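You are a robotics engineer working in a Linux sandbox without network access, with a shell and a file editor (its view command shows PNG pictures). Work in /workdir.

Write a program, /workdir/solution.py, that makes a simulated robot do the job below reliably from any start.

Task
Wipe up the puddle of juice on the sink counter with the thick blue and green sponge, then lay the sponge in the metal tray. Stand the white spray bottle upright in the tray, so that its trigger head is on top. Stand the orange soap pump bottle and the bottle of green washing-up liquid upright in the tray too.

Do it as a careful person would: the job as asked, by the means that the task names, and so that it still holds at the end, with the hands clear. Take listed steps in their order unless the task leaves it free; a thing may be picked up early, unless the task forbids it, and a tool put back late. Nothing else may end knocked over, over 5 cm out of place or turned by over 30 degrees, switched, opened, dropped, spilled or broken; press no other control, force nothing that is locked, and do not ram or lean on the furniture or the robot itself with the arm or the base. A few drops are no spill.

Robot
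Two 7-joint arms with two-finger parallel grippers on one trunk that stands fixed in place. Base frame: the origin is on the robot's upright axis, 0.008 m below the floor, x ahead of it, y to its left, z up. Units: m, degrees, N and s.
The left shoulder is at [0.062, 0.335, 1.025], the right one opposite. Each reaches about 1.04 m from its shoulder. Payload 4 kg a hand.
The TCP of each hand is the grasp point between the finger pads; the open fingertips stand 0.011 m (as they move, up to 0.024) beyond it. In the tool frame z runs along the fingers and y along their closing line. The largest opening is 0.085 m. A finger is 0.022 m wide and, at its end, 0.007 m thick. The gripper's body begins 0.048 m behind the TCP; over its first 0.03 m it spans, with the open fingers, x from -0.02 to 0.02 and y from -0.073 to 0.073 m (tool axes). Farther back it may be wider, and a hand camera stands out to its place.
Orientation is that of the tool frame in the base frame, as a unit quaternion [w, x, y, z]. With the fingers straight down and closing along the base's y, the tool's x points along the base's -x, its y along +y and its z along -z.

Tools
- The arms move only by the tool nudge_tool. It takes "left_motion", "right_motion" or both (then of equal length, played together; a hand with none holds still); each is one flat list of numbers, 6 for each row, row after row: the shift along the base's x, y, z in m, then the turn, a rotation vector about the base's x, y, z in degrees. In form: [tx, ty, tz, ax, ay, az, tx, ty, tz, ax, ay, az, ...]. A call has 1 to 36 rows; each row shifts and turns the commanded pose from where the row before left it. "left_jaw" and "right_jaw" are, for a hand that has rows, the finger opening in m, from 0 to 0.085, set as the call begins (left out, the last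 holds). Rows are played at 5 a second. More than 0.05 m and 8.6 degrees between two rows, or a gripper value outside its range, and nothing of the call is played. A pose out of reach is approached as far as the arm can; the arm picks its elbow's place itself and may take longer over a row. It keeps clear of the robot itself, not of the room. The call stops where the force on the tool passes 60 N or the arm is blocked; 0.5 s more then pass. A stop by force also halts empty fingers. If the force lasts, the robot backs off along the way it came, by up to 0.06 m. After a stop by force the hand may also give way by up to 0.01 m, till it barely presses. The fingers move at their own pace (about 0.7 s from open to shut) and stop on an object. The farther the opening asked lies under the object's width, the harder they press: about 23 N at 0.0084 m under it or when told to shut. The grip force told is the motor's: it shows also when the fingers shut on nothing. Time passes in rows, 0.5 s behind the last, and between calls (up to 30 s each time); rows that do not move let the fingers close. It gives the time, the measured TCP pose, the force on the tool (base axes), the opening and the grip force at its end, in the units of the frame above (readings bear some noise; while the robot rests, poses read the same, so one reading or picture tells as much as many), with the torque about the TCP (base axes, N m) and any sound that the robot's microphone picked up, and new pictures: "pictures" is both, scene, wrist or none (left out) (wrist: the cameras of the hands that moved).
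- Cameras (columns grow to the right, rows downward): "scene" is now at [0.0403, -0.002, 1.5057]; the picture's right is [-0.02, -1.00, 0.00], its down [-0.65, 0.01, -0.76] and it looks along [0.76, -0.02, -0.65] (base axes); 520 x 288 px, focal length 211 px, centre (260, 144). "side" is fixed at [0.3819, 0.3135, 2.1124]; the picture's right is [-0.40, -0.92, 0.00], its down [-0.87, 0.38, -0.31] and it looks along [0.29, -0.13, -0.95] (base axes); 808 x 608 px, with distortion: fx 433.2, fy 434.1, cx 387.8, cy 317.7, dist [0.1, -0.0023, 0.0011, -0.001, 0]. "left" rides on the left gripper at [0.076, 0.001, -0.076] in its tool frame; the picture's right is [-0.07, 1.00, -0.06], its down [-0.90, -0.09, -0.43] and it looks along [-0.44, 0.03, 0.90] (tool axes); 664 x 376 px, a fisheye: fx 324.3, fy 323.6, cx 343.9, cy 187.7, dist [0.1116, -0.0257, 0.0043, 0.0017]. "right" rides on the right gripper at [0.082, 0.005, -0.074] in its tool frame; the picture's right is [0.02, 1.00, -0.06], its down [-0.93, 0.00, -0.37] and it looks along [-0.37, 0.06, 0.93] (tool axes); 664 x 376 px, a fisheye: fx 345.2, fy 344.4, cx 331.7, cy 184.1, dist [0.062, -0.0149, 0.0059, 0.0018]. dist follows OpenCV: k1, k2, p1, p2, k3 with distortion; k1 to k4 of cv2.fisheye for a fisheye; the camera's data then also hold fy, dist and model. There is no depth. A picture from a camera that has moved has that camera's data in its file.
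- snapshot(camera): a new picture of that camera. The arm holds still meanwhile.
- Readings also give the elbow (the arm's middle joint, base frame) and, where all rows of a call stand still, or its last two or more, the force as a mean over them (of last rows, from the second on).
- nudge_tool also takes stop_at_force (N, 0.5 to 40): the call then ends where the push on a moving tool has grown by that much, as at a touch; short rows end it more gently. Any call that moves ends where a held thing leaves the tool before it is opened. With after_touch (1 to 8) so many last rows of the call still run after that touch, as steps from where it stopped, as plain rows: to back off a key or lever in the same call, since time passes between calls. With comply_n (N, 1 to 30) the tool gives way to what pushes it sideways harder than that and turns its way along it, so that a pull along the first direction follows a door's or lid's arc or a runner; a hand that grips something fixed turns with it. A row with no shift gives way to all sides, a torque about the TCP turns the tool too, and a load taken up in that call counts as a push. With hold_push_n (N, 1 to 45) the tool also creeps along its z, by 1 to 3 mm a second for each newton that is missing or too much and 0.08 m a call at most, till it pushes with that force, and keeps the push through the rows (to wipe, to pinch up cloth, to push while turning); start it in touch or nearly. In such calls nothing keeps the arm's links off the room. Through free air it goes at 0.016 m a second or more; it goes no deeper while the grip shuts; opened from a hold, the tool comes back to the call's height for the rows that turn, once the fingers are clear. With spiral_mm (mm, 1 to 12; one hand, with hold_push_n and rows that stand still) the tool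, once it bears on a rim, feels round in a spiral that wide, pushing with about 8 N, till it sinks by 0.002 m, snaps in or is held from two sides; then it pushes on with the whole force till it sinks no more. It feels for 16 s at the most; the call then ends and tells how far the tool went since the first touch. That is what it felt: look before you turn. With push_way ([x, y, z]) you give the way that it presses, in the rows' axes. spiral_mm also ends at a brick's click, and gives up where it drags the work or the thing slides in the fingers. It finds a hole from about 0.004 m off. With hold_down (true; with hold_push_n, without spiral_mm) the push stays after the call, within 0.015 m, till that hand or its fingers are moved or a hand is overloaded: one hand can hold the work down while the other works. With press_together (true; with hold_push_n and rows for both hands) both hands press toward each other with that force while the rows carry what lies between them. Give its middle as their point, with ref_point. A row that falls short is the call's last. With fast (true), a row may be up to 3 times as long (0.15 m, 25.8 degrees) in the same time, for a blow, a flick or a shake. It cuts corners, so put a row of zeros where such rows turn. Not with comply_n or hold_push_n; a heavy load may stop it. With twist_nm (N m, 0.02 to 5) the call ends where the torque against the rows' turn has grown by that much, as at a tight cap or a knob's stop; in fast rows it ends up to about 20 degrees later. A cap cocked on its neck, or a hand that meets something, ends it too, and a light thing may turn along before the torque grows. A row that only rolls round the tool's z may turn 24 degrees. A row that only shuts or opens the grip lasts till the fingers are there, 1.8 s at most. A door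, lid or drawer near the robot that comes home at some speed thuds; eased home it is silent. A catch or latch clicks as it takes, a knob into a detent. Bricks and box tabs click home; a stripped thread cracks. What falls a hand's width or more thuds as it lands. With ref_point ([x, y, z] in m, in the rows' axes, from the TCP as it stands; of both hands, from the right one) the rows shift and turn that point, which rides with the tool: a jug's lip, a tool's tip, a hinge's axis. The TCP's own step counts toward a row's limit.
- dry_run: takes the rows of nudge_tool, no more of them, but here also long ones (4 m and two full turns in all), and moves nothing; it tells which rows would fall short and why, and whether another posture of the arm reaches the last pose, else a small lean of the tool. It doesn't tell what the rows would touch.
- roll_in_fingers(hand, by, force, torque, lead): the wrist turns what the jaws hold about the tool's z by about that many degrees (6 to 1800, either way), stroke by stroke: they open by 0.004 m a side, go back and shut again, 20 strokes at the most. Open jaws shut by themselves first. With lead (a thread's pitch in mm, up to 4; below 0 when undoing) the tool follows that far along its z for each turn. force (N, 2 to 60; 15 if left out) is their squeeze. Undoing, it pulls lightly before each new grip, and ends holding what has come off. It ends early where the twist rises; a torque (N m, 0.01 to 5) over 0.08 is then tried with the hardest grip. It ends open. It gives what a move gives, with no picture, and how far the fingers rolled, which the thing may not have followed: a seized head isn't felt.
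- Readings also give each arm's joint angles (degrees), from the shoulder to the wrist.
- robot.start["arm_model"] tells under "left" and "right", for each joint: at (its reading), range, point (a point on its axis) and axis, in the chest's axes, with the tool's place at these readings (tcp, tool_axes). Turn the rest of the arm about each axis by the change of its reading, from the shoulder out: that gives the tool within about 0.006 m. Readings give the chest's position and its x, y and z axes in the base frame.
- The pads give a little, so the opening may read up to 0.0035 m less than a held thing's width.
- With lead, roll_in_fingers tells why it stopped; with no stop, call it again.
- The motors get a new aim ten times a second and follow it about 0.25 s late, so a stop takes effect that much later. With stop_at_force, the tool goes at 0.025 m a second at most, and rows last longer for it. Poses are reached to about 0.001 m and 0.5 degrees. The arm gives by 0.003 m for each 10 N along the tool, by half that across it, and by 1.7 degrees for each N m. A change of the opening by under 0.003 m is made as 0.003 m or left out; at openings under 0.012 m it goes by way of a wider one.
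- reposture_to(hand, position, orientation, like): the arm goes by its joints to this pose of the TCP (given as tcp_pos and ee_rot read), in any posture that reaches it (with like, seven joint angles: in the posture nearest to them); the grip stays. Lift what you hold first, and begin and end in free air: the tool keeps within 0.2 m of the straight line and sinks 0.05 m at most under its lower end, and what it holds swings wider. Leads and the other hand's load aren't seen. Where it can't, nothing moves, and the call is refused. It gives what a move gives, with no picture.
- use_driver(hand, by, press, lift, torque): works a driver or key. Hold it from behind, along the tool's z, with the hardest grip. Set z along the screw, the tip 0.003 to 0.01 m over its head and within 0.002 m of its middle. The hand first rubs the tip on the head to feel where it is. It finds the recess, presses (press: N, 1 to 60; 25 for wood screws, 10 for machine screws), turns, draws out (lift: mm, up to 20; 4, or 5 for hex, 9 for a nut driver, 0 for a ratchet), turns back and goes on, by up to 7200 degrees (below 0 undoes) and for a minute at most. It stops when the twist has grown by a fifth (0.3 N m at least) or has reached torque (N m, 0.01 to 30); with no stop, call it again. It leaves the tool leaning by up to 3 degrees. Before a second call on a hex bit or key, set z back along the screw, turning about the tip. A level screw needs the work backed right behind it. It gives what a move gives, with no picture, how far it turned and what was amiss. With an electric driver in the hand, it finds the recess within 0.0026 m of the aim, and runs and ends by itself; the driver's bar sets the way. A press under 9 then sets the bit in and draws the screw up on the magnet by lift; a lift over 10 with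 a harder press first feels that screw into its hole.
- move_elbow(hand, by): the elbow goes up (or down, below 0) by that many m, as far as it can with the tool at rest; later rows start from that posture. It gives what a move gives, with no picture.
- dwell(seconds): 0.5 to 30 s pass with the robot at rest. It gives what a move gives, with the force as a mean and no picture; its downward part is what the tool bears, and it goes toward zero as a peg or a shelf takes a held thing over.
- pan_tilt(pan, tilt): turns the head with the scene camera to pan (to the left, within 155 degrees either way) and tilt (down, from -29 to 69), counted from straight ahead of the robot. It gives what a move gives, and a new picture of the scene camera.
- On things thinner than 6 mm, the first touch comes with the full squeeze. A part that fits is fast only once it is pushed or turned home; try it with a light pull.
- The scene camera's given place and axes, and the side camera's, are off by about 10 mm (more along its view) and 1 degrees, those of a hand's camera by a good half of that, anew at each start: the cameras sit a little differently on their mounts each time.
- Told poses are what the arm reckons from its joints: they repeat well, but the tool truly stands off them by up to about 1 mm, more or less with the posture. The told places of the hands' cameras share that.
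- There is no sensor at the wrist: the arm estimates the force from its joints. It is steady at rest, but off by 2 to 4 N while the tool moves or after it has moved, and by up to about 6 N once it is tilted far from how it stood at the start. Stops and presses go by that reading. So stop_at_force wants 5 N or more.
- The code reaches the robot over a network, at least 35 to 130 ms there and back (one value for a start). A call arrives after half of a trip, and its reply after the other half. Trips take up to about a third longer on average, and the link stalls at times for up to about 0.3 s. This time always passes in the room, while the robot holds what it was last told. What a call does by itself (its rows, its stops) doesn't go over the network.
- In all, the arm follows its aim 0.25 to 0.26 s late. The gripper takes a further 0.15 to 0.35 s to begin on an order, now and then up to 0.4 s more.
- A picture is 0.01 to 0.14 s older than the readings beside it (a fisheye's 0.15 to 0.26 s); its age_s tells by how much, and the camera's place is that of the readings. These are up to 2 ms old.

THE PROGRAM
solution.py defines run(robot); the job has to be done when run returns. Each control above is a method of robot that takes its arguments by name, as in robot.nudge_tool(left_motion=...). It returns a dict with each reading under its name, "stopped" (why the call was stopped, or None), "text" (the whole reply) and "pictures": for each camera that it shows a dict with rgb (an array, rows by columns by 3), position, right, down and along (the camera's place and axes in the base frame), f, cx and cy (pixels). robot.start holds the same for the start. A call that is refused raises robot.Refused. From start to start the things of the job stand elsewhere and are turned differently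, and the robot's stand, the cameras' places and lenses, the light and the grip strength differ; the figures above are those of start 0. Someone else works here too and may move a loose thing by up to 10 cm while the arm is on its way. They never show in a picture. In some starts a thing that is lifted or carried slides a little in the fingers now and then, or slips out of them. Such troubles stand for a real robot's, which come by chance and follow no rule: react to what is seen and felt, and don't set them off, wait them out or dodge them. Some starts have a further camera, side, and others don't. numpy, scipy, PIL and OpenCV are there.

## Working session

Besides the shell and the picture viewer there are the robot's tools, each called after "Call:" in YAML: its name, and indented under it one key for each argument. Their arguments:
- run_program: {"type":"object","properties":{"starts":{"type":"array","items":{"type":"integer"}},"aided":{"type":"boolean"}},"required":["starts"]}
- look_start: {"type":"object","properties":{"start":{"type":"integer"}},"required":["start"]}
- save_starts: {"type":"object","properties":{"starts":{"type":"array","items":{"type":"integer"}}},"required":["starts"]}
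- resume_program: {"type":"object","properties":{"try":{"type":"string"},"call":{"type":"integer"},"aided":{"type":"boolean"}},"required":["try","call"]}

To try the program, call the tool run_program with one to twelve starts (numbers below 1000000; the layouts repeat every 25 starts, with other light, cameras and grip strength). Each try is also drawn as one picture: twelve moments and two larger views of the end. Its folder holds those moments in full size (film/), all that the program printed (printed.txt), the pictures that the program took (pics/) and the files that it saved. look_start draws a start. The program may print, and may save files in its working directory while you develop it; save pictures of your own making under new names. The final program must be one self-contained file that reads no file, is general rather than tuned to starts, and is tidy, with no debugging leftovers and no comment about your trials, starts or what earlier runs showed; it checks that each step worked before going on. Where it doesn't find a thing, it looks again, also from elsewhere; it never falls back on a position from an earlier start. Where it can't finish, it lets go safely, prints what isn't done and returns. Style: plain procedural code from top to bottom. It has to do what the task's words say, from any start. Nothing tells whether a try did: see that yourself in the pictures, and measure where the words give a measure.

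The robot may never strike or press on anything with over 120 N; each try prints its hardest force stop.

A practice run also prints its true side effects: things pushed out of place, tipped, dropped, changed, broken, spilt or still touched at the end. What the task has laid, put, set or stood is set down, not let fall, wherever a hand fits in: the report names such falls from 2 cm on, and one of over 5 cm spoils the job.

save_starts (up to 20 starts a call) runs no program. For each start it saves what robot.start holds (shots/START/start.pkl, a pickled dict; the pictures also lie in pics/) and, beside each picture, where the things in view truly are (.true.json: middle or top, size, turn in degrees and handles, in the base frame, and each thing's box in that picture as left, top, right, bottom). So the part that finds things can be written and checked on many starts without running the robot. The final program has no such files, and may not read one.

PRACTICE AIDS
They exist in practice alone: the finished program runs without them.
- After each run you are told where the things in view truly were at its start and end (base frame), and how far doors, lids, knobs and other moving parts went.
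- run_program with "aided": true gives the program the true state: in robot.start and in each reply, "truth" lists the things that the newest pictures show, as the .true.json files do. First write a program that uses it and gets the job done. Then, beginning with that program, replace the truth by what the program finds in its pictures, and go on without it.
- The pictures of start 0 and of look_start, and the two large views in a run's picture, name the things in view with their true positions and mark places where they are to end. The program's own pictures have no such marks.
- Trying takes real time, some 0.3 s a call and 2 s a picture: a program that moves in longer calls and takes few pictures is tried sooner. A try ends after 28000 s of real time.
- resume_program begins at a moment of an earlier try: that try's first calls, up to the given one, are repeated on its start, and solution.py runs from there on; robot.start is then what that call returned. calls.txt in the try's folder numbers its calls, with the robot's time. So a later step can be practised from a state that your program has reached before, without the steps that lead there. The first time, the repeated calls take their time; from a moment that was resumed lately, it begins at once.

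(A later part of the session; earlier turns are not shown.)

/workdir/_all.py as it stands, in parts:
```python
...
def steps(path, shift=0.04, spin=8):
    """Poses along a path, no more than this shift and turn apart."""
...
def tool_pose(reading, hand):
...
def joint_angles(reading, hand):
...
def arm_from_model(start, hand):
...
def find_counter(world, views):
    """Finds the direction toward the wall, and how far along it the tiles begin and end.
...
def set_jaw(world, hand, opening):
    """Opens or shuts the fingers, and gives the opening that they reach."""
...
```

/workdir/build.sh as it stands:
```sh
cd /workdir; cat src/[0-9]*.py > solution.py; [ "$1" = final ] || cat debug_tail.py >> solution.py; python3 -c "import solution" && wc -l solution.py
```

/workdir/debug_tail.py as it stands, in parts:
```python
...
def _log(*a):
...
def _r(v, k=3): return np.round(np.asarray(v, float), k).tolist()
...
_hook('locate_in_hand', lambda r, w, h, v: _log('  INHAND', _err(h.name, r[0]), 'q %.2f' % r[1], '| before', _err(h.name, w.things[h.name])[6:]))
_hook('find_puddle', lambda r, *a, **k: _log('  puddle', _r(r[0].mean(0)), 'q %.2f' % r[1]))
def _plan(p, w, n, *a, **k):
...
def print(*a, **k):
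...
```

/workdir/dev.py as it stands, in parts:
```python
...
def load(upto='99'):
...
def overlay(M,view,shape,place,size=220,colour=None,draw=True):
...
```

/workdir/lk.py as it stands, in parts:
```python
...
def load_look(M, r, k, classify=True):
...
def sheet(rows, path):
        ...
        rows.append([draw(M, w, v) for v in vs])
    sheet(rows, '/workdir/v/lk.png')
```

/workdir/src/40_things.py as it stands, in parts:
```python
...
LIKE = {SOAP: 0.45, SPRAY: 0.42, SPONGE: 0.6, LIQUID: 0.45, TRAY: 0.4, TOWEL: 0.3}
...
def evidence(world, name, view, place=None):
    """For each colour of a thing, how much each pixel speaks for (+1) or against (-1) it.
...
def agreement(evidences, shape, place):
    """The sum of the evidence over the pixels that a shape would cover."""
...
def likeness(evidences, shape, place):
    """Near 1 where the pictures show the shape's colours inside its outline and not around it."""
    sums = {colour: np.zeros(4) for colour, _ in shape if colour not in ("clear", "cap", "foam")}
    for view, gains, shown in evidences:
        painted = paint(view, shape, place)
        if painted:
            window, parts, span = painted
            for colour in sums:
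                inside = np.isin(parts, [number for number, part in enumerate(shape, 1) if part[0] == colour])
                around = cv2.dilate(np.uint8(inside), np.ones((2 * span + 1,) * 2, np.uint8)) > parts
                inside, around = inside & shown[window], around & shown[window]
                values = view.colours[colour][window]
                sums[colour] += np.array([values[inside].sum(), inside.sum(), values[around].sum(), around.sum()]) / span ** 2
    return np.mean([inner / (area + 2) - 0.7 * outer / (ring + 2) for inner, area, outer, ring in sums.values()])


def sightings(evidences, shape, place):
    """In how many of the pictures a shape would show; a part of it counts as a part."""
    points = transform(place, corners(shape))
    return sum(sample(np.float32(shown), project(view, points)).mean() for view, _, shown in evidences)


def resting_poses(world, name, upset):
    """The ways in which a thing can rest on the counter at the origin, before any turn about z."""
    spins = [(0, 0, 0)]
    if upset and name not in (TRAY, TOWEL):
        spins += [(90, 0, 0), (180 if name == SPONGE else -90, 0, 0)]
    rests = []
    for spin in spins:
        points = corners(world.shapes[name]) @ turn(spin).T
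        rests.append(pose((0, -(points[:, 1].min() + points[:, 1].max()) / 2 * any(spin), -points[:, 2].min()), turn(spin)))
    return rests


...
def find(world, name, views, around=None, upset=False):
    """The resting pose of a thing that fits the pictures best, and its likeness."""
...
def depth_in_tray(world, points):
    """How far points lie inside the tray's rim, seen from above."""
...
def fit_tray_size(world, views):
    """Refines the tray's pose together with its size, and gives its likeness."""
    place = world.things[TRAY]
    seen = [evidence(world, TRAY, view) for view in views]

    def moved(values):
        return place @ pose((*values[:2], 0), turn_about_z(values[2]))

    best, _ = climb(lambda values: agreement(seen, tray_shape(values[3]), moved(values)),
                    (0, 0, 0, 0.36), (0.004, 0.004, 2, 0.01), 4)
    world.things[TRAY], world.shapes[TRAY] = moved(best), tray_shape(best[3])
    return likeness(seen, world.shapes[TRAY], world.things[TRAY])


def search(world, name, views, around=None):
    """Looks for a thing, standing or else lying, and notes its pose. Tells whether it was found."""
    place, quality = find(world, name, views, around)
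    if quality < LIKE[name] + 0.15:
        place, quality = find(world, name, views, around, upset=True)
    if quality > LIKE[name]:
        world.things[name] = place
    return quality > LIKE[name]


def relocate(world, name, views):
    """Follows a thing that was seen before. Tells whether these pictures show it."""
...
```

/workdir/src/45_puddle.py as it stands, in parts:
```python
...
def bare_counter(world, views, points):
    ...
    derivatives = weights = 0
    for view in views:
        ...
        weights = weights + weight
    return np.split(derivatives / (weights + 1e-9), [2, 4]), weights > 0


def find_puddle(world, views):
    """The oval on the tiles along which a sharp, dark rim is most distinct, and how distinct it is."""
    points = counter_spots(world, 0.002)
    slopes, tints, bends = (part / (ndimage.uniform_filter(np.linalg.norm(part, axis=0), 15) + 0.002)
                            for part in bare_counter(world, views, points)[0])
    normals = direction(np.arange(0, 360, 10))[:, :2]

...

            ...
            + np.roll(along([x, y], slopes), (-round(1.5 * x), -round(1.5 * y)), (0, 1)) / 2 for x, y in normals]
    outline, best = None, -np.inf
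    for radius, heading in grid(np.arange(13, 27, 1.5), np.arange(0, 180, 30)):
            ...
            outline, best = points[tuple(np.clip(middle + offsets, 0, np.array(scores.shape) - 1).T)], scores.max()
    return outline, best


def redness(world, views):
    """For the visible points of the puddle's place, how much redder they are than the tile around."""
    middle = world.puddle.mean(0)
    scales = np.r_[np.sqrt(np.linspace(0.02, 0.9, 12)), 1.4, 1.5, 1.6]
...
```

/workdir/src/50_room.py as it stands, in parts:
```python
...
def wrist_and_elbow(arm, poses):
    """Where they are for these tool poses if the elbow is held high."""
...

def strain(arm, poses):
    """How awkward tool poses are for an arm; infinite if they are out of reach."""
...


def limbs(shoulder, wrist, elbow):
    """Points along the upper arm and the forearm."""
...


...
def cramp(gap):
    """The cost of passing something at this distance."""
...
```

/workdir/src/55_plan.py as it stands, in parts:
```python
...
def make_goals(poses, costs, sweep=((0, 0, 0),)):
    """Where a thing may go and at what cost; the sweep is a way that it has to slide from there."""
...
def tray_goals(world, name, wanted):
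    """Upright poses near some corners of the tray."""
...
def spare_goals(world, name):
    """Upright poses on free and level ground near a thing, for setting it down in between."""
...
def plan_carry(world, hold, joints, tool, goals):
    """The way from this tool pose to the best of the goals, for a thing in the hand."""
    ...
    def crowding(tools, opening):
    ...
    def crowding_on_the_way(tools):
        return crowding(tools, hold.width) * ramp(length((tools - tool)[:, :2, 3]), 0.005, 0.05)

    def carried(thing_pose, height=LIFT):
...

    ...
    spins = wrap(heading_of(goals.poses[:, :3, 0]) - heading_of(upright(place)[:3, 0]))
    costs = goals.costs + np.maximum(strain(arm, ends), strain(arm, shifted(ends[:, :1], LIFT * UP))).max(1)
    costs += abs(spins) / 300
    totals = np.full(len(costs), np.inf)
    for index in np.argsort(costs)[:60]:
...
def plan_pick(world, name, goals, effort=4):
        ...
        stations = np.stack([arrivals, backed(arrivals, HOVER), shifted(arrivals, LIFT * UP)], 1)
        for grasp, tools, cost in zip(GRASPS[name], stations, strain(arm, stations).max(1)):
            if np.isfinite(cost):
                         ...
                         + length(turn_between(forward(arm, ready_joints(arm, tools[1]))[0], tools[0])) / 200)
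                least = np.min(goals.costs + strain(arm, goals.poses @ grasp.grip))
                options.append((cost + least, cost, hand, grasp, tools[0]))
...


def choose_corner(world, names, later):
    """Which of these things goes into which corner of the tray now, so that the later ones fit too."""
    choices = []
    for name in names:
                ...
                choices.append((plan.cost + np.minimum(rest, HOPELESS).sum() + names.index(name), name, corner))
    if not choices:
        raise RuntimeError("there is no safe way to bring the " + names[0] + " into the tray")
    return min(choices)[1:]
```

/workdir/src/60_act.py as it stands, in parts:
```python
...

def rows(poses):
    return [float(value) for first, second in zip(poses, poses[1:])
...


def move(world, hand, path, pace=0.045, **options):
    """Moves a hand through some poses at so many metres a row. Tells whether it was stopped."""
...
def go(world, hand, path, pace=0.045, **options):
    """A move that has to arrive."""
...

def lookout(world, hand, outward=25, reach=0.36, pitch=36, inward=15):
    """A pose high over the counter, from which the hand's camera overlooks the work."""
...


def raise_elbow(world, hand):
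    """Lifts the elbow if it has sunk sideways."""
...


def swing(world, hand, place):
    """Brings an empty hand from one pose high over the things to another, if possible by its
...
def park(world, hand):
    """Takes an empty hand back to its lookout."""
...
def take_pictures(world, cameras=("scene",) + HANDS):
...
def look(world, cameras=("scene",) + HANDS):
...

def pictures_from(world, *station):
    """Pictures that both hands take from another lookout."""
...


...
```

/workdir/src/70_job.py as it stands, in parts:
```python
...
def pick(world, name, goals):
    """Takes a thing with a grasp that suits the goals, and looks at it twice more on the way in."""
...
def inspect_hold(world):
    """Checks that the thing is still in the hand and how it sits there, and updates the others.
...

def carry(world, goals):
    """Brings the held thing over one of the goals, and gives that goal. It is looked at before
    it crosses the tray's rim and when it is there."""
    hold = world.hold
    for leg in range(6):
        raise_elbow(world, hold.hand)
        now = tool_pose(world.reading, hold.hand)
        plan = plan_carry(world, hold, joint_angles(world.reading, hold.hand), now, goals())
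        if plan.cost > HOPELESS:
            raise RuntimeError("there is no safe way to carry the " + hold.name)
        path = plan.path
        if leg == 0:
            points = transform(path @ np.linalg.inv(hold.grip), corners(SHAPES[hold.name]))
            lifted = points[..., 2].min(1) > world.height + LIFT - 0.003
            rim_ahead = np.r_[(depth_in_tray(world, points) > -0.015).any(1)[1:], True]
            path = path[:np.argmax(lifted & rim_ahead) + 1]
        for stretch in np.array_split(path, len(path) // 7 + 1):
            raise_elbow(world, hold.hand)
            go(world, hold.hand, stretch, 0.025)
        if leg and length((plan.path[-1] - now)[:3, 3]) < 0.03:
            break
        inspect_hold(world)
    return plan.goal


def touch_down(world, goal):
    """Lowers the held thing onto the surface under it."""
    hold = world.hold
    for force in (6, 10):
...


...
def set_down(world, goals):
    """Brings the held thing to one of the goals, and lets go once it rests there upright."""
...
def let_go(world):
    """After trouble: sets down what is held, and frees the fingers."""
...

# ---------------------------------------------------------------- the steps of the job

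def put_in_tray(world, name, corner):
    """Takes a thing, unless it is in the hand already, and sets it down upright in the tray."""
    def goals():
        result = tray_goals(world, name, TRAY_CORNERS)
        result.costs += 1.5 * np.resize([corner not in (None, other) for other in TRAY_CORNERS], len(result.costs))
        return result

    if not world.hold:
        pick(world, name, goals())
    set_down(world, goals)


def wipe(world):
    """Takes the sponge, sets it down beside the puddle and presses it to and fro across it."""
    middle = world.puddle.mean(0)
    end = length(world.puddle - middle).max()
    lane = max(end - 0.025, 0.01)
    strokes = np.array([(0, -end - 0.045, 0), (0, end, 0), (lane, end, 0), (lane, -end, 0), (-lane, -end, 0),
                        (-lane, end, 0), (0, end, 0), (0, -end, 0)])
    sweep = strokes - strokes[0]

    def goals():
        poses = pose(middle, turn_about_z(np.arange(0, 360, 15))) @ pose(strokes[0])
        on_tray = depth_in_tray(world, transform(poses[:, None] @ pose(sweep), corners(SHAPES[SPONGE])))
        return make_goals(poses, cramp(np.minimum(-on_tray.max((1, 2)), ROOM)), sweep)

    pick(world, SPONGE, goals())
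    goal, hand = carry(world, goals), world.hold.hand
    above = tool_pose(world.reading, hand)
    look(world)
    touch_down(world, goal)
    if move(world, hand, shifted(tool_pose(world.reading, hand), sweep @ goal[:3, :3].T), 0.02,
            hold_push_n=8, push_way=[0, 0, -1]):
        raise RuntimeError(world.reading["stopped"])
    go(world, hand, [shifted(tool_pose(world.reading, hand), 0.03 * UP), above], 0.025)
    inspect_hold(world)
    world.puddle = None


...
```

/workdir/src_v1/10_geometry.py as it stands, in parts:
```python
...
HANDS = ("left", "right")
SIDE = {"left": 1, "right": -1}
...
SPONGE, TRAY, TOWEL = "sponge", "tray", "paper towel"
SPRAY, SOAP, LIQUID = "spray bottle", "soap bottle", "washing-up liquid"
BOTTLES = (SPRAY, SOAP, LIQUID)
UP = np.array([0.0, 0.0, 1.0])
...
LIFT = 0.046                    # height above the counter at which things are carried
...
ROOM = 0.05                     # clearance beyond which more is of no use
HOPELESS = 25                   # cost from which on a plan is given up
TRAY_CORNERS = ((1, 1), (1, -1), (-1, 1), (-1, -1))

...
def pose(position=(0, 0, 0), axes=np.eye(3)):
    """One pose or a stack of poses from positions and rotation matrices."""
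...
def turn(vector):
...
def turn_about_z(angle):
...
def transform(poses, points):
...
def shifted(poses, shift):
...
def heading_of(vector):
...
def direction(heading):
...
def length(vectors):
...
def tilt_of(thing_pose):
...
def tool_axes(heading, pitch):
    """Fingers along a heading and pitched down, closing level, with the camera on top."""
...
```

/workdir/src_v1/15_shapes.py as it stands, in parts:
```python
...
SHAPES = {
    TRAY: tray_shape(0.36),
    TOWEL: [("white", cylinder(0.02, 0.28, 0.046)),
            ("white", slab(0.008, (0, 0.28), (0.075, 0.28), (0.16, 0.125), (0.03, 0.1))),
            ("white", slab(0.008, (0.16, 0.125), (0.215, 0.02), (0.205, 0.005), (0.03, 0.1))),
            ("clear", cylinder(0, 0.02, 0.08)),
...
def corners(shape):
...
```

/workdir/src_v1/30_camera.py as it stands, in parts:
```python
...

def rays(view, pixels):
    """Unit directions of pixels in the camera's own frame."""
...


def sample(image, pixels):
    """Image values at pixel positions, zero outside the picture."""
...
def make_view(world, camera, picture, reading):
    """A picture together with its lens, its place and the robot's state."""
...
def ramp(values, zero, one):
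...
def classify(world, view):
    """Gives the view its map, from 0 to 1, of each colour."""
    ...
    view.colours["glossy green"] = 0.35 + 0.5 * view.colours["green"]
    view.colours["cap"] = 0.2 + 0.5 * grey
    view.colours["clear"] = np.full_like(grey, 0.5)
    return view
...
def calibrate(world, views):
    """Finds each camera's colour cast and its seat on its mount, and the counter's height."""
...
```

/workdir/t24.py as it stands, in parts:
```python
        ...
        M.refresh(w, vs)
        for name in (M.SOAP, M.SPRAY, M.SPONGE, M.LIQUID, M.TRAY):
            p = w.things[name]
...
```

```bash
cd /workdir && python3 - <<'EOF'
p='src/10_geometry.py'; s=open(p).read()
s=s.replace('''TRAY_CORNERS =''','''ATTEMPTS = 9                    # how often a thing is tried at the most
TRAY_CORNERS =''')
open(p,'w').write(s)

p='src/15_shapes.py'; s=open(p).read()
s+='''WEIGHT = {SPONGE: 0.3, SPRAY: 8.0, SOAP: 2.7, LIQUID: 3.5}  # newtons
'''
open(p,'w').write(s)

p='src/30_camera.py'; s=open(p).read()
a=s.index('def rays('); b=s.index('def sample(')
s=s[:a]+s[b:]
open(p,'w').write(s.rstrip('\n')+'\n')

p='src/50_room.py'; s=open(p).read()
a=s.index('def strain('); b=s.index('def limbs(')
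s=s[:a]+'''def overload(arm, poses, name):
    """The cost of holding a thing so far out that the shoulder can hardly lift it."""
    wrist, elbow = wrist_and_elbow(arm, poses)
    moment = 20 * (elbow + wrist - 2 * arm.shoulder) + (12.5 + WEIGHT[name]) * (poses[..., :3, 3] - arm.shoulder)
    return 10 * ramp(length(moment[..., :2]), 33, 38) ** 3


def strain(arm, poses, name):
    """How awkward tool poses are for an arm that holds a thing; infinite if they are out of reach."""
    wrist, elbow = wrist_and_elbow(arm, poses)
    bend = np.degrees(np.arccos(np.clip(np.sum((wrist - elbow) * poses[..., :3, 2], -1) / arm.fore, -1, 1)))
    span = length(wrist - arm.shoulder)
    slack = arm.upper + arm.fore - span
    cost = ramp(slack, 0.06, 0.008) ** 2 + ramp(span, 0.42, 0.27) ** 2 + ramp(bend, 70, 112) ** 2
    return np.where((slack > 0.008) & (span > 0.27) & (bend < 112), cost + overload(arm, poses, name), np.inf)


'''+s[b:]
open(p,'w').write(s)

p='src/55_plan.py'; s=open(p).read()
s=s.replace('''        return crowding(tools, hold.width) * ramp(length((tools - tool)[:, :2, 3]), 0.005, 0.05)
''','''        away = ramp(length((tools - tool)[:, :2, 3]), 0.005, 0.05)
        return away * (crowding(tools, hold.width) + overload(arm, tools, hold.name))
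''')
s=s.replace('''    costs = goals.costs + np.maximum(strain(arm, ends), strain(arm, shifted(ends[:, :1], LIFT * UP))).max(1)
    costs += abs(spins) / 300
''','''    stations = np.concatenate([ends, shifted(ends[:, :1], LIFT * UP)], 1)
    costs = goals.costs + strain(arm, stations, hold.name).max(1) + abs(spins) / 300
''')
s=s.replace("strain(arm, stations).max(1)):","strain(arm, stations, name).max(1)):").replace("strain(arm, goals.poses @ grasp.grip))","strain(arm, goals.poses @ grasp.grip, name))")
s=s.replace('''    if not choices:
        raise RuntimeError("there is no safe way to bring the " + names[0] + " into the tray")
    return min(choices)[1:]
''','''    return min(choices)[1:] if choices else (names[0], None)
''').replace('''so that the later ones fit too."""''','''so that the later ones fit too.
    The corner is None if there is no direct way."""''')
open(p,'w').write(s)

p='src/60_act.py'; s=open(p).read()
a=s.index('def lookout('); b=s.index('def raise_elbow(')
s=s[:a]+'''def lookout(world, hand, station=0):
    """One of the poses high over the counter from which the hand's camera overlooks the work."""
    outward, reach, pitch, inward = LOOKOUTS[station]
    side, shoulder = SIDE[hand], world.arms[hand].shoulder
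    return pose(shoulder + reach * direction(world.facing + side * outward) + 0.42 * UP,
                tool_axes(world.facing - side * inward, pitch))


'''+s[b:]
s=s.replace('''def rows(poses):''','''# The hand's place as heading and distance from its shoulder, its pitch, and its turn toward the middle.
LOOKOUTS = ((25, 0.36, 36, 15), (-15, 0.5, 48, 5), (25, 0.58, 50, 20), (30, 0.45, 45, -25))


def rows(poses):''')
a=s.index('def pictures_from(')
s=s[:a]+'''def pictures_from(world, station):
    """Pictures that both hands take from another lookout."""
    for hand in HANDS:
        swing(world, hand, lookout(world, hand, station))
    views = take_pictures(world, HANDS)
    for hand in HANDS:
        swing(world, hand, lookout(world, hand))
    return views


def refresh(world, views):
    """Updates the things that aren't in a hand, and gives the names of those that were seen."""
    return [name for name in LIKE if name in world.things and name != TOWEL
            and not (world.hold and world.hold.name == name) and relocate(world, name, views)]


def take_stock(world, views):
    """Finds all the things, and the puddle. What these pictures don't show is looked for from the
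    other lookouts as well. A thing that none of them shows is forgotten."""
    for station in range(1, len(LOOKOUTS) + 1):
        seen, missing = refresh(world, views), []
        for name in LIKE:
            if name not in seen and not (name == TOWEL and name in world.things) and not search(world, name, views):
                missing.append(name)
        if world.puddle is None:
            world.puddle = find_puddle(world, views, 0.47 if station < len(LOOKOUTS) else 0.4)
        if station == len(LOOKOUTS) or world.puddle and set(missing) <= {TOWEL}:
            break
        views = views + [classify(world, view) for view in pictures_from(world, station)]
    for name in set(missing) - {TRAY}:
        world.things.pop(name, None)


def survey(world):
    """Raises the arms, and finds the counter and all that is on it."""
    start = world.reading
    for hand in HANDS:
        now, shoulder = tool_pose(world.reading, hand), world.arms[hand].shoulder
        lean = turn(20 * direction(heading_of(now[:3, 3] - shoulder) - 90))
        move(world, hand, [pose(shoulder, lean) @ shifted(now, -shoulder)])
    for hand in HANDS:
        swing(world, hand, lookout(world, hand))
    world.reading = world.robot.pan_tilt(pan=world.facing, tilt=40)
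    views = [make_view(world, "scene", world.reading["pictures"]["scene"], world.reading)]
    views += take_pictures(world, HANDS) + pictures_from(world, 1)
    calibrate(world, views + [make_view(world, hand, start["pictures"][hand], start) for hand in HANDS])
    find_counter(world, views)
    take_stock(world, views)
'''
open(p,'w').write(s)

p='src/40_things.py'; s=open(p).read()
s=s.replace('''    """Refines the tray's pose together with its size, and gives its likeness."""''','''    """Refines the tray's pose together with its size."""''')
s=s.replace('''    return likeness(seen, world.shapes[TRAY], world.things[TRAY])
''','')
s=s.replace('''    if quality > LIKE[name]:
        world.things[name] = place
    return quality > LIKE[name]
''','''    if quality < LIKE[name]:
        return False
    new, world.things[name] = name not in world.things, place
    if new and name == TRAY:
        fit_tray_size(world, views)
    return True
''')
open(p,'w').write(s)

p='src/45_puddle.py'; s=open(p).read()
s=s.replace("    return np.split(derivatives / (weights + 1e-9), [2, 4]), weights > 0","    return np.split(derivatives / (weights + 1e-9), [2, 4])").replace("points)[0])","points))")
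a=s.index('def find_puddle('); b=s.index('def redness(')
fp=s[a:b].replace('''def find_puddle(world, views):
    """The oval on the tiles along which a sharp, dark rim is most distinct, and how distinct it is."""''','''def find_puddle(world, views, least):
    """The oval on the tiles along which a sharp, dark rim is most distinct, and the juice's tint.
    None if it is less distinct than asked."""''').replace("outline, best = None, -np.inf","outline, best = None, least").replace('''    return outline, best
''','''    if outline is None:
        return None
    return SimpleNamespace(outline=outline, tint=np.median(np.r_[redness(world, views, outline), 0]), wiped=False, q=best)
''')
rd=s[b:].replace("def redness(world, views):","def redness(world, views, outline):").replace("world.puddle","outline").replace("of the puddle's place","inside an outline")
s=s[:a]+rd+'\n\n'+fp.rstrip('\n')+'\n'
open(p,'w').write(s)

p='src/70_job.py'; s=open(p).read()
a=s.index('def carry('); b=s.index('def touch_down(')
s=s[:a]+'''def carry(world, goals):
    """Brings the held thing gently over one of the goals, and gives that goal. The hold is
    inspected after the lift, before the tray's rim and at the end."""
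    hold = world.hold
    for _ in range(10):
        raise_elbow(world, hold.hand)
        now = tool_pose(world.reading, hold.hand)
        plan = plan_carry(world, hold, joint_angles(world.reading, hold.hand), now, goals())
        if plan.cost > HOPELESS:
            break
        points = transform(plan.path @ np.linalg.inv(hold.grip), corners(SHAPES[hold.name]))
        heights = points[..., 2].min(1) - world.height
        rim = np.argmax(depth_in_tray(world, points).max(1) > -0.015)
        path = plan.path
        if heights[0] < LIFT - 0.015:
            path = path[:np.argmax(heights > LIFT - 0.003) + 1]
        elif length((path[rim] - now)[:2, 3]) > 0.09:
            path = path[:rim]
        for stretch in np.array_split(path, len(path) // 7 + 1):
            raise_elbow(world, hold.hand)
            go(world, hold.hand, stretch, 0.02 if hold.name == SPONGE else 0.012)
        if len(path) == len(plan.path) and length(points[-1] - points[0]).max() < 0.025:
            return plan.goal
        inspect_hold(world)
    raise RuntimeError("there is no safe way to carry the " + hold.name)


'''+s[b:]
a=s.index('# ---------------------------------------------------------------- the steps of the job')
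s=s[:a]+'''# ---------------------------------------------------------------- the steps of the job

def wipe(world):
    """Takes the sponge, sets it down beside the puddle and presses it to and fro across it,
    until no juice is seen any more."""
    puddle, middle = world.puddle, world.puddle.outline.mean(0)
    end = length(puddle.outline - middle).max()
    lane = max(end - 0.025, 0.01)
    strokes = np.array([(0, -end - 0.045, 0), (0, end, 0), (lane, end, 0), (lane, -end, 0), (-lane, -end, 0),
                        (-lane, end, 0), (0, end, 0), (0, -end, 0)])
    sweep = strokes - strokes[0]

    def goals():
        poses = pose(middle, turn_about_z(np.arange(0, 360, 15))) @ pose(strokes[0])
        on_tray = depth_in_tray(world, transform(poses[:, None] @ pose(sweep), corners(SHAPES[SPONGE])))
        return make_goals(poses, cramp(np.minimum(-on_tray.max((1, 2)), ROOM)), sweep)

    pick(world, SPONGE, goals())
    for _ in range(3):
        goal, hand = carry(world, goals), world.hold.hand
        above = tool_pose(world.reading, hand)
        touch_down(world, goal)
        path = shifted(tool_pose(world.reading, hand), sweep @ goal[:3, :3].T)
        if move(world, hand, path, 0.02, hold_push_n=8, push_way=[0, 0, -1]):
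            raise RuntimeError(world.reading["stopped"])
        go(world, hand, [shifted(tool_pose(world.reading, hand), 0.03 * UP), above], 0.02)
        stained = redness(world, inspect_hold(world), puddle.outline) > max(0.6 * puddle.tint, 0.04)
        puddle.wiped, puddle.gone = True, stained.sum() < 0.02 * len(stained)
        if puddle.gone:
            break


def put_in_tray(world, name, corner=None):
    """Takes a thing, unless it is in the hand already, and sets it down upright in the tray."""
    def goals():
        result = tray_goals(world, name, TRAY_CORNERS)
        result.costs += 1.5 * np.resize([corner not in (None, other) for other in TRAY_CORNERS], len(result.costs))
        return result

    if not world.hold:
        pick(world, name, goals())
    set_down(world, goals)


def bring_nearer(world, name):
    """Stands a thing upright nearer to the tray, so that it can be taken with another grasp."""
    goals = spare_goals(world, name)
    distances = length((goals.poses - world.things[TRAY])[:, :2, 3])
    goals.costs += 20 * (distances - distances.min())
    pick(world, name, goals)
    set_down(world, lambda: goals)


def in_tray(world, name):
    if name not in world.things or TRAY not in world.things:
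        return False
    place = world.things[name]
    return (depth_in_tray(world, transform(place, SHAPES[name][0][1])).min() > -0.004
            and (name == SPONGE or tilt_of(place) < 10))


def work(world):
    """Does the steps in their order. After each, and after any trouble, it takes stock and goes on
    with what is still to do; a thing that keeps failing waits until the others are done."""
    attempts = dict.fromkeys((SPONGE,) + BOTTLES, 0)
    while TRAY in world.things:
        wet = world.puddle and not world.puddle.wiped
        left = [name for name in attempts if name in world.things and attempts[name] < ATTEMPTS
                and (name == SPONGE and wet or not in_tray(world, name))]
        if not left:
            break
        left = [name for name in left if attempts[name] < ATTEMPTS - 3] or left
        name = left[0]
        try:
            if name == SPONGE and wet:
                wipe(world)
                put_in_tray(world, name)
            else:
                name, corner = choose_corner(world, left if name == SOAP else [name], left)
                if corner:
                    put_in_tray(world, name, corner)
                else:
                    bring_nearer(world, name)
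        except (RuntimeError, world.robot.Refused) as trouble:
            print("Trouble:", trouble)
            let_go(world)
        attempts[name] += 1
        for hand in HANDS:
            park(world, hand)
        take_stock(world, look(world))


def run(robot):
    start = robot.start
    world = SimpleNamespace(robot=robot, reading=start, facing=start["head pan, tilt"][0], hold=None, puddle=None,
                            arms={hand: arm_from_model(start, hand) for hand in HANDS}, things={}, shapes=dict(SHAPES),
                            mounts={camera: np.eye(4) for camera in ("scene",) + HANDS}, casts={})
    survey(world)
    work(world)
    undone = [] if world.puddle and world.puddle.gone else ["the puddle isn't wiped up"]
    undone += ["the " + name + " isn't in the tray as asked" for name in (SPONGE,) + BOTTLES if not in_tray(world, name)]
    print("Not done: " + "; ".join(undone) + "." if undone else "Done.")
'''
open(p,'w').write(s)
p='src/45_puddle.py'; s=open(p).read(); s=s.replace("wiped=False,","wiped=False, gone=False,"); open(p,'w').write(s)
p='debug_tail.py'; s=open(p).read()
s=s.replace("_log('  puddle', _r(r[0].mean(0)), 'q %.2f' % r[1]))","_log('  puddle', r and (_r(r.outline.mean(0)), 'q %.2f tint %.3f' % (r.q, r.tint))))\n_hook('redness', lambda r, *a: _log('  redness', len(r), _r(np.percentile(np.r_[r, 0], (50, 98)))))")
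open(p,'w').write(s)
EOF
sed -i 's/|puddle/|puddle|leant|touched|blocked/' brief.sh; bash build.sh
cat > t27.py <<'EOF'
import lk, dev, numpy as np, cv2
M = dev.load()
w, vs, t = lk.load_look(M, '12:7', 43); name = M.LIQUID
rest = M.resting_poses(w, name, True)[1]
c = np.array(t[name]['centre']); p = M.pose((0, 0, w.height + 0.008), M.turn_about_z(158)) @ rest
p[:2, 3] += (c - M.transform(p, [(0, 0, 0.1015)])[0])[:2]
seen = [M.evidence(w, name, v, p) for v in vs]
print(p[:3, 2], M.likeness(seen, w.shapes[name], p), M.agreement(seen, w.shapes[name], p), M.sightings(seen, w.shapes[name], p))
fp, q = M.find(w, name, vs, c, True); print(fp[:3, 2:], q, M.agreement(seen, w.shapes[name], fp))
lk.sheet([[dev.overlay(M, v, w.shapes[name], p, 200, col, col is None)[..., ::-1] for col in (None, 'green', 'grey', 'white')] for v in vs[:2]], 'v/lk.png')
EOF
python3 t27.py
```

```text
1516 solution.py
[3.74606593e-01 9.27183855e-01 2.22044605e-16] 0.23858733308275906 1100.5433 2.790027
[[ 5.00000000e-01  9.69786100e-01]
 [-8.66025404e-01  4.21220138e-01]
 [ 2.22044605e-16  9.37002062e-01]] 0.18421079114537492 1007.16266
```

View /workdir/v/lk.png

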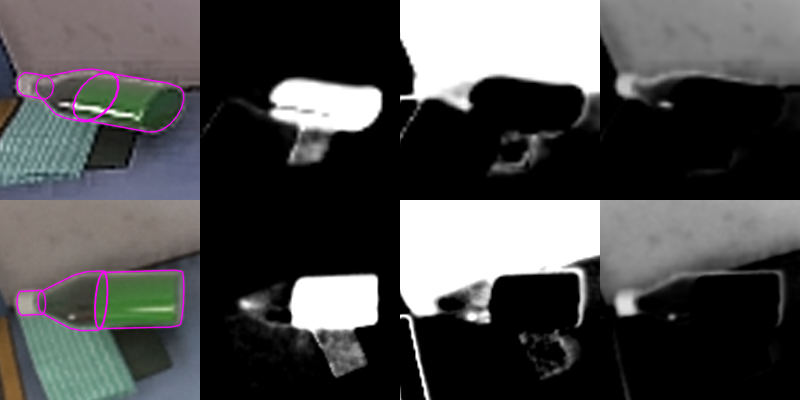

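```bash
cd /workdir && python3 - <<'EOF'
p='src/40_things.py'; s=open(p).read()
s=s.replace('''    sums = {colour: np.zeros(4) for colour, _ in shape if colour not in ("clear", "cap", "foam")}''','''    colours = np.array(["clear"] + [colour.split()[-1] for colour, _ in shape])
    sums = {colour: np.zeros(4) for colour in colours if colour not in ("clear", "cap", "foam")}''')
s=s.replace('''                inside = np.isin(parts, [number for number, part in enumerate(shape, 1) if part[0] == colour])
''','''                inside = (colours == colour)[parts]
''')
s=s.replace('''                sums[colour] += np.array([values[inside].sum(), inside.sum(), values[around].sum(), around.sum()]) / span ** 2
''','''                sums[colour] += np.r_[values[inside].sum(), inside.sum(), values[around].sum(), around.sum()] / span ** 2
''')
s=s.replace('''    rests = []
    for spin in spins:
        points = corners(world.shapes[name]) @ turn(spin).T
        rests.append(pose((0, -(points[:, 1].min() + points[:, 1].max()) / 2 * any(spin), -points[:, 2].min()), turn(spin)))
    return rests
''','''    shape = world.shapes[name]
    return [pose((*-(axes @ shape[0][1].mean(0))[:2], -(corners(shape) @ axes[2]).min()), axes) for axes in turn(spins)]
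''')
open(p,'w').write(s)
p='src/30_camera.py'; s=open(p).read()
s=s.replace('''0.2 + 0.5 * grey
''','''0.2 + grey * (0.5 + 0.3 * ramp(bright / (cv2.blur(bright, (45, 45)) + 1), 1.05, 1.4))
''')
open(p,'w').write(s)
EOF
cat > drop_tail.py <<'EOF'

# ---- practice harness: lets each bottle go once while it crosses the rim
import os as _os
_S = int(_os.getcwd().split('start')[-1]) if 'start' in _os.getcwd() else 0
_DROP = {BOTTLES[_S % 3]}
_go = go
def go(world, hand, path, pace=0.045, **options):
    if world.hold and world.hold.name in _DROP:
        fine = steps([tool_pose(world.reading, hand), *path], 0.004, 2)
        d = depth_in_tray(world, (fine @ np.linalg.inv(world.hold.grip))[:, :3, 3])
        want = (0.008, -0.008)[_S // 3 % 2]
        if d.max() > want:
            _DROP.discard(world.hold.name)
            _go(world, hand, [fine[np.argmax(d > want)]], pace)
            set_jaw(world, hand, OPEN)
            move(world, hand, [shifted(tool_pose(world.reading, hand), 0.05 * UP)])
            raise RuntimeError('HARNESS DROP')
    _go(world, hand, path, pace, **options)
EOF
python3 t27.py; export OMP_NUM_THREADS=1 OPENBLAS_NUM_THREADS=1; sed -i 's/(M.SOAP, M.SPRAY, M.SPONGE, M.LIQUID, M.TRAY)/(M.SPRAY, M.LIQUID)/' t24.py; python3 t24.py a 12:1 12:6 12:7 12:8 12:9 12:10 & sleep 1; python3 t24.py b 12:11 12:12 10:0 10:2 10:3 10:4 8:5; wait; bash build.sh
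```

```text
[3.74606593e-01 9.27183855e-01 2.22044605e-16] 0.739787270866855 1197.471 2.790027
[[4.38371147e-01 9.71816225e-01]
 [8.98794046e-01 3.38742588e-01]
 [2.22044605e-16 9.37002062e-01]] 0.759471936514743 1267.848
12:1 spra 76/ 3 75/13 66/27 | wash 84/50 88/42 82/25
12:11 spra 77/27 73/28 59/28 | wash 84/42 86/43 81/16
12:6 spra 81/29 81/32 58/30 | wash 80/17 81/38 81/16
12:12 spra 79/31 79/34 76/33 | wash 83/43 86/47 87/46
12:7 spra 71/30 69/31 62/23 | wash 85/20 86/41 76/39
10:0 spra 79/22 73/ 9 62/33 | wash 81/21 79/40 83/15
12:8 spra 73/29 69/29 58/30 | wash 78/24 79/49 78/20
10:2 spra 76/27 72/18 67/31 | wash 80/54 84/44 79/13
10:3 spra 70/24 67/27 | wash 76/48 79/40
12:9 spra 73/29 69/32 67/31 | wash 82/ 0 84/44 80/49
10:4 spra 80/31 77/27 68/26 | wash 87/ 0 89/ 0 88/48
12:10 spra 76/32 71/33 64/32 | wash 78/20 76/52 75/45
8:5 spra 75/30 72/32 64/30 | wash 81/49 85/50 83/48
1514 solution.py
```

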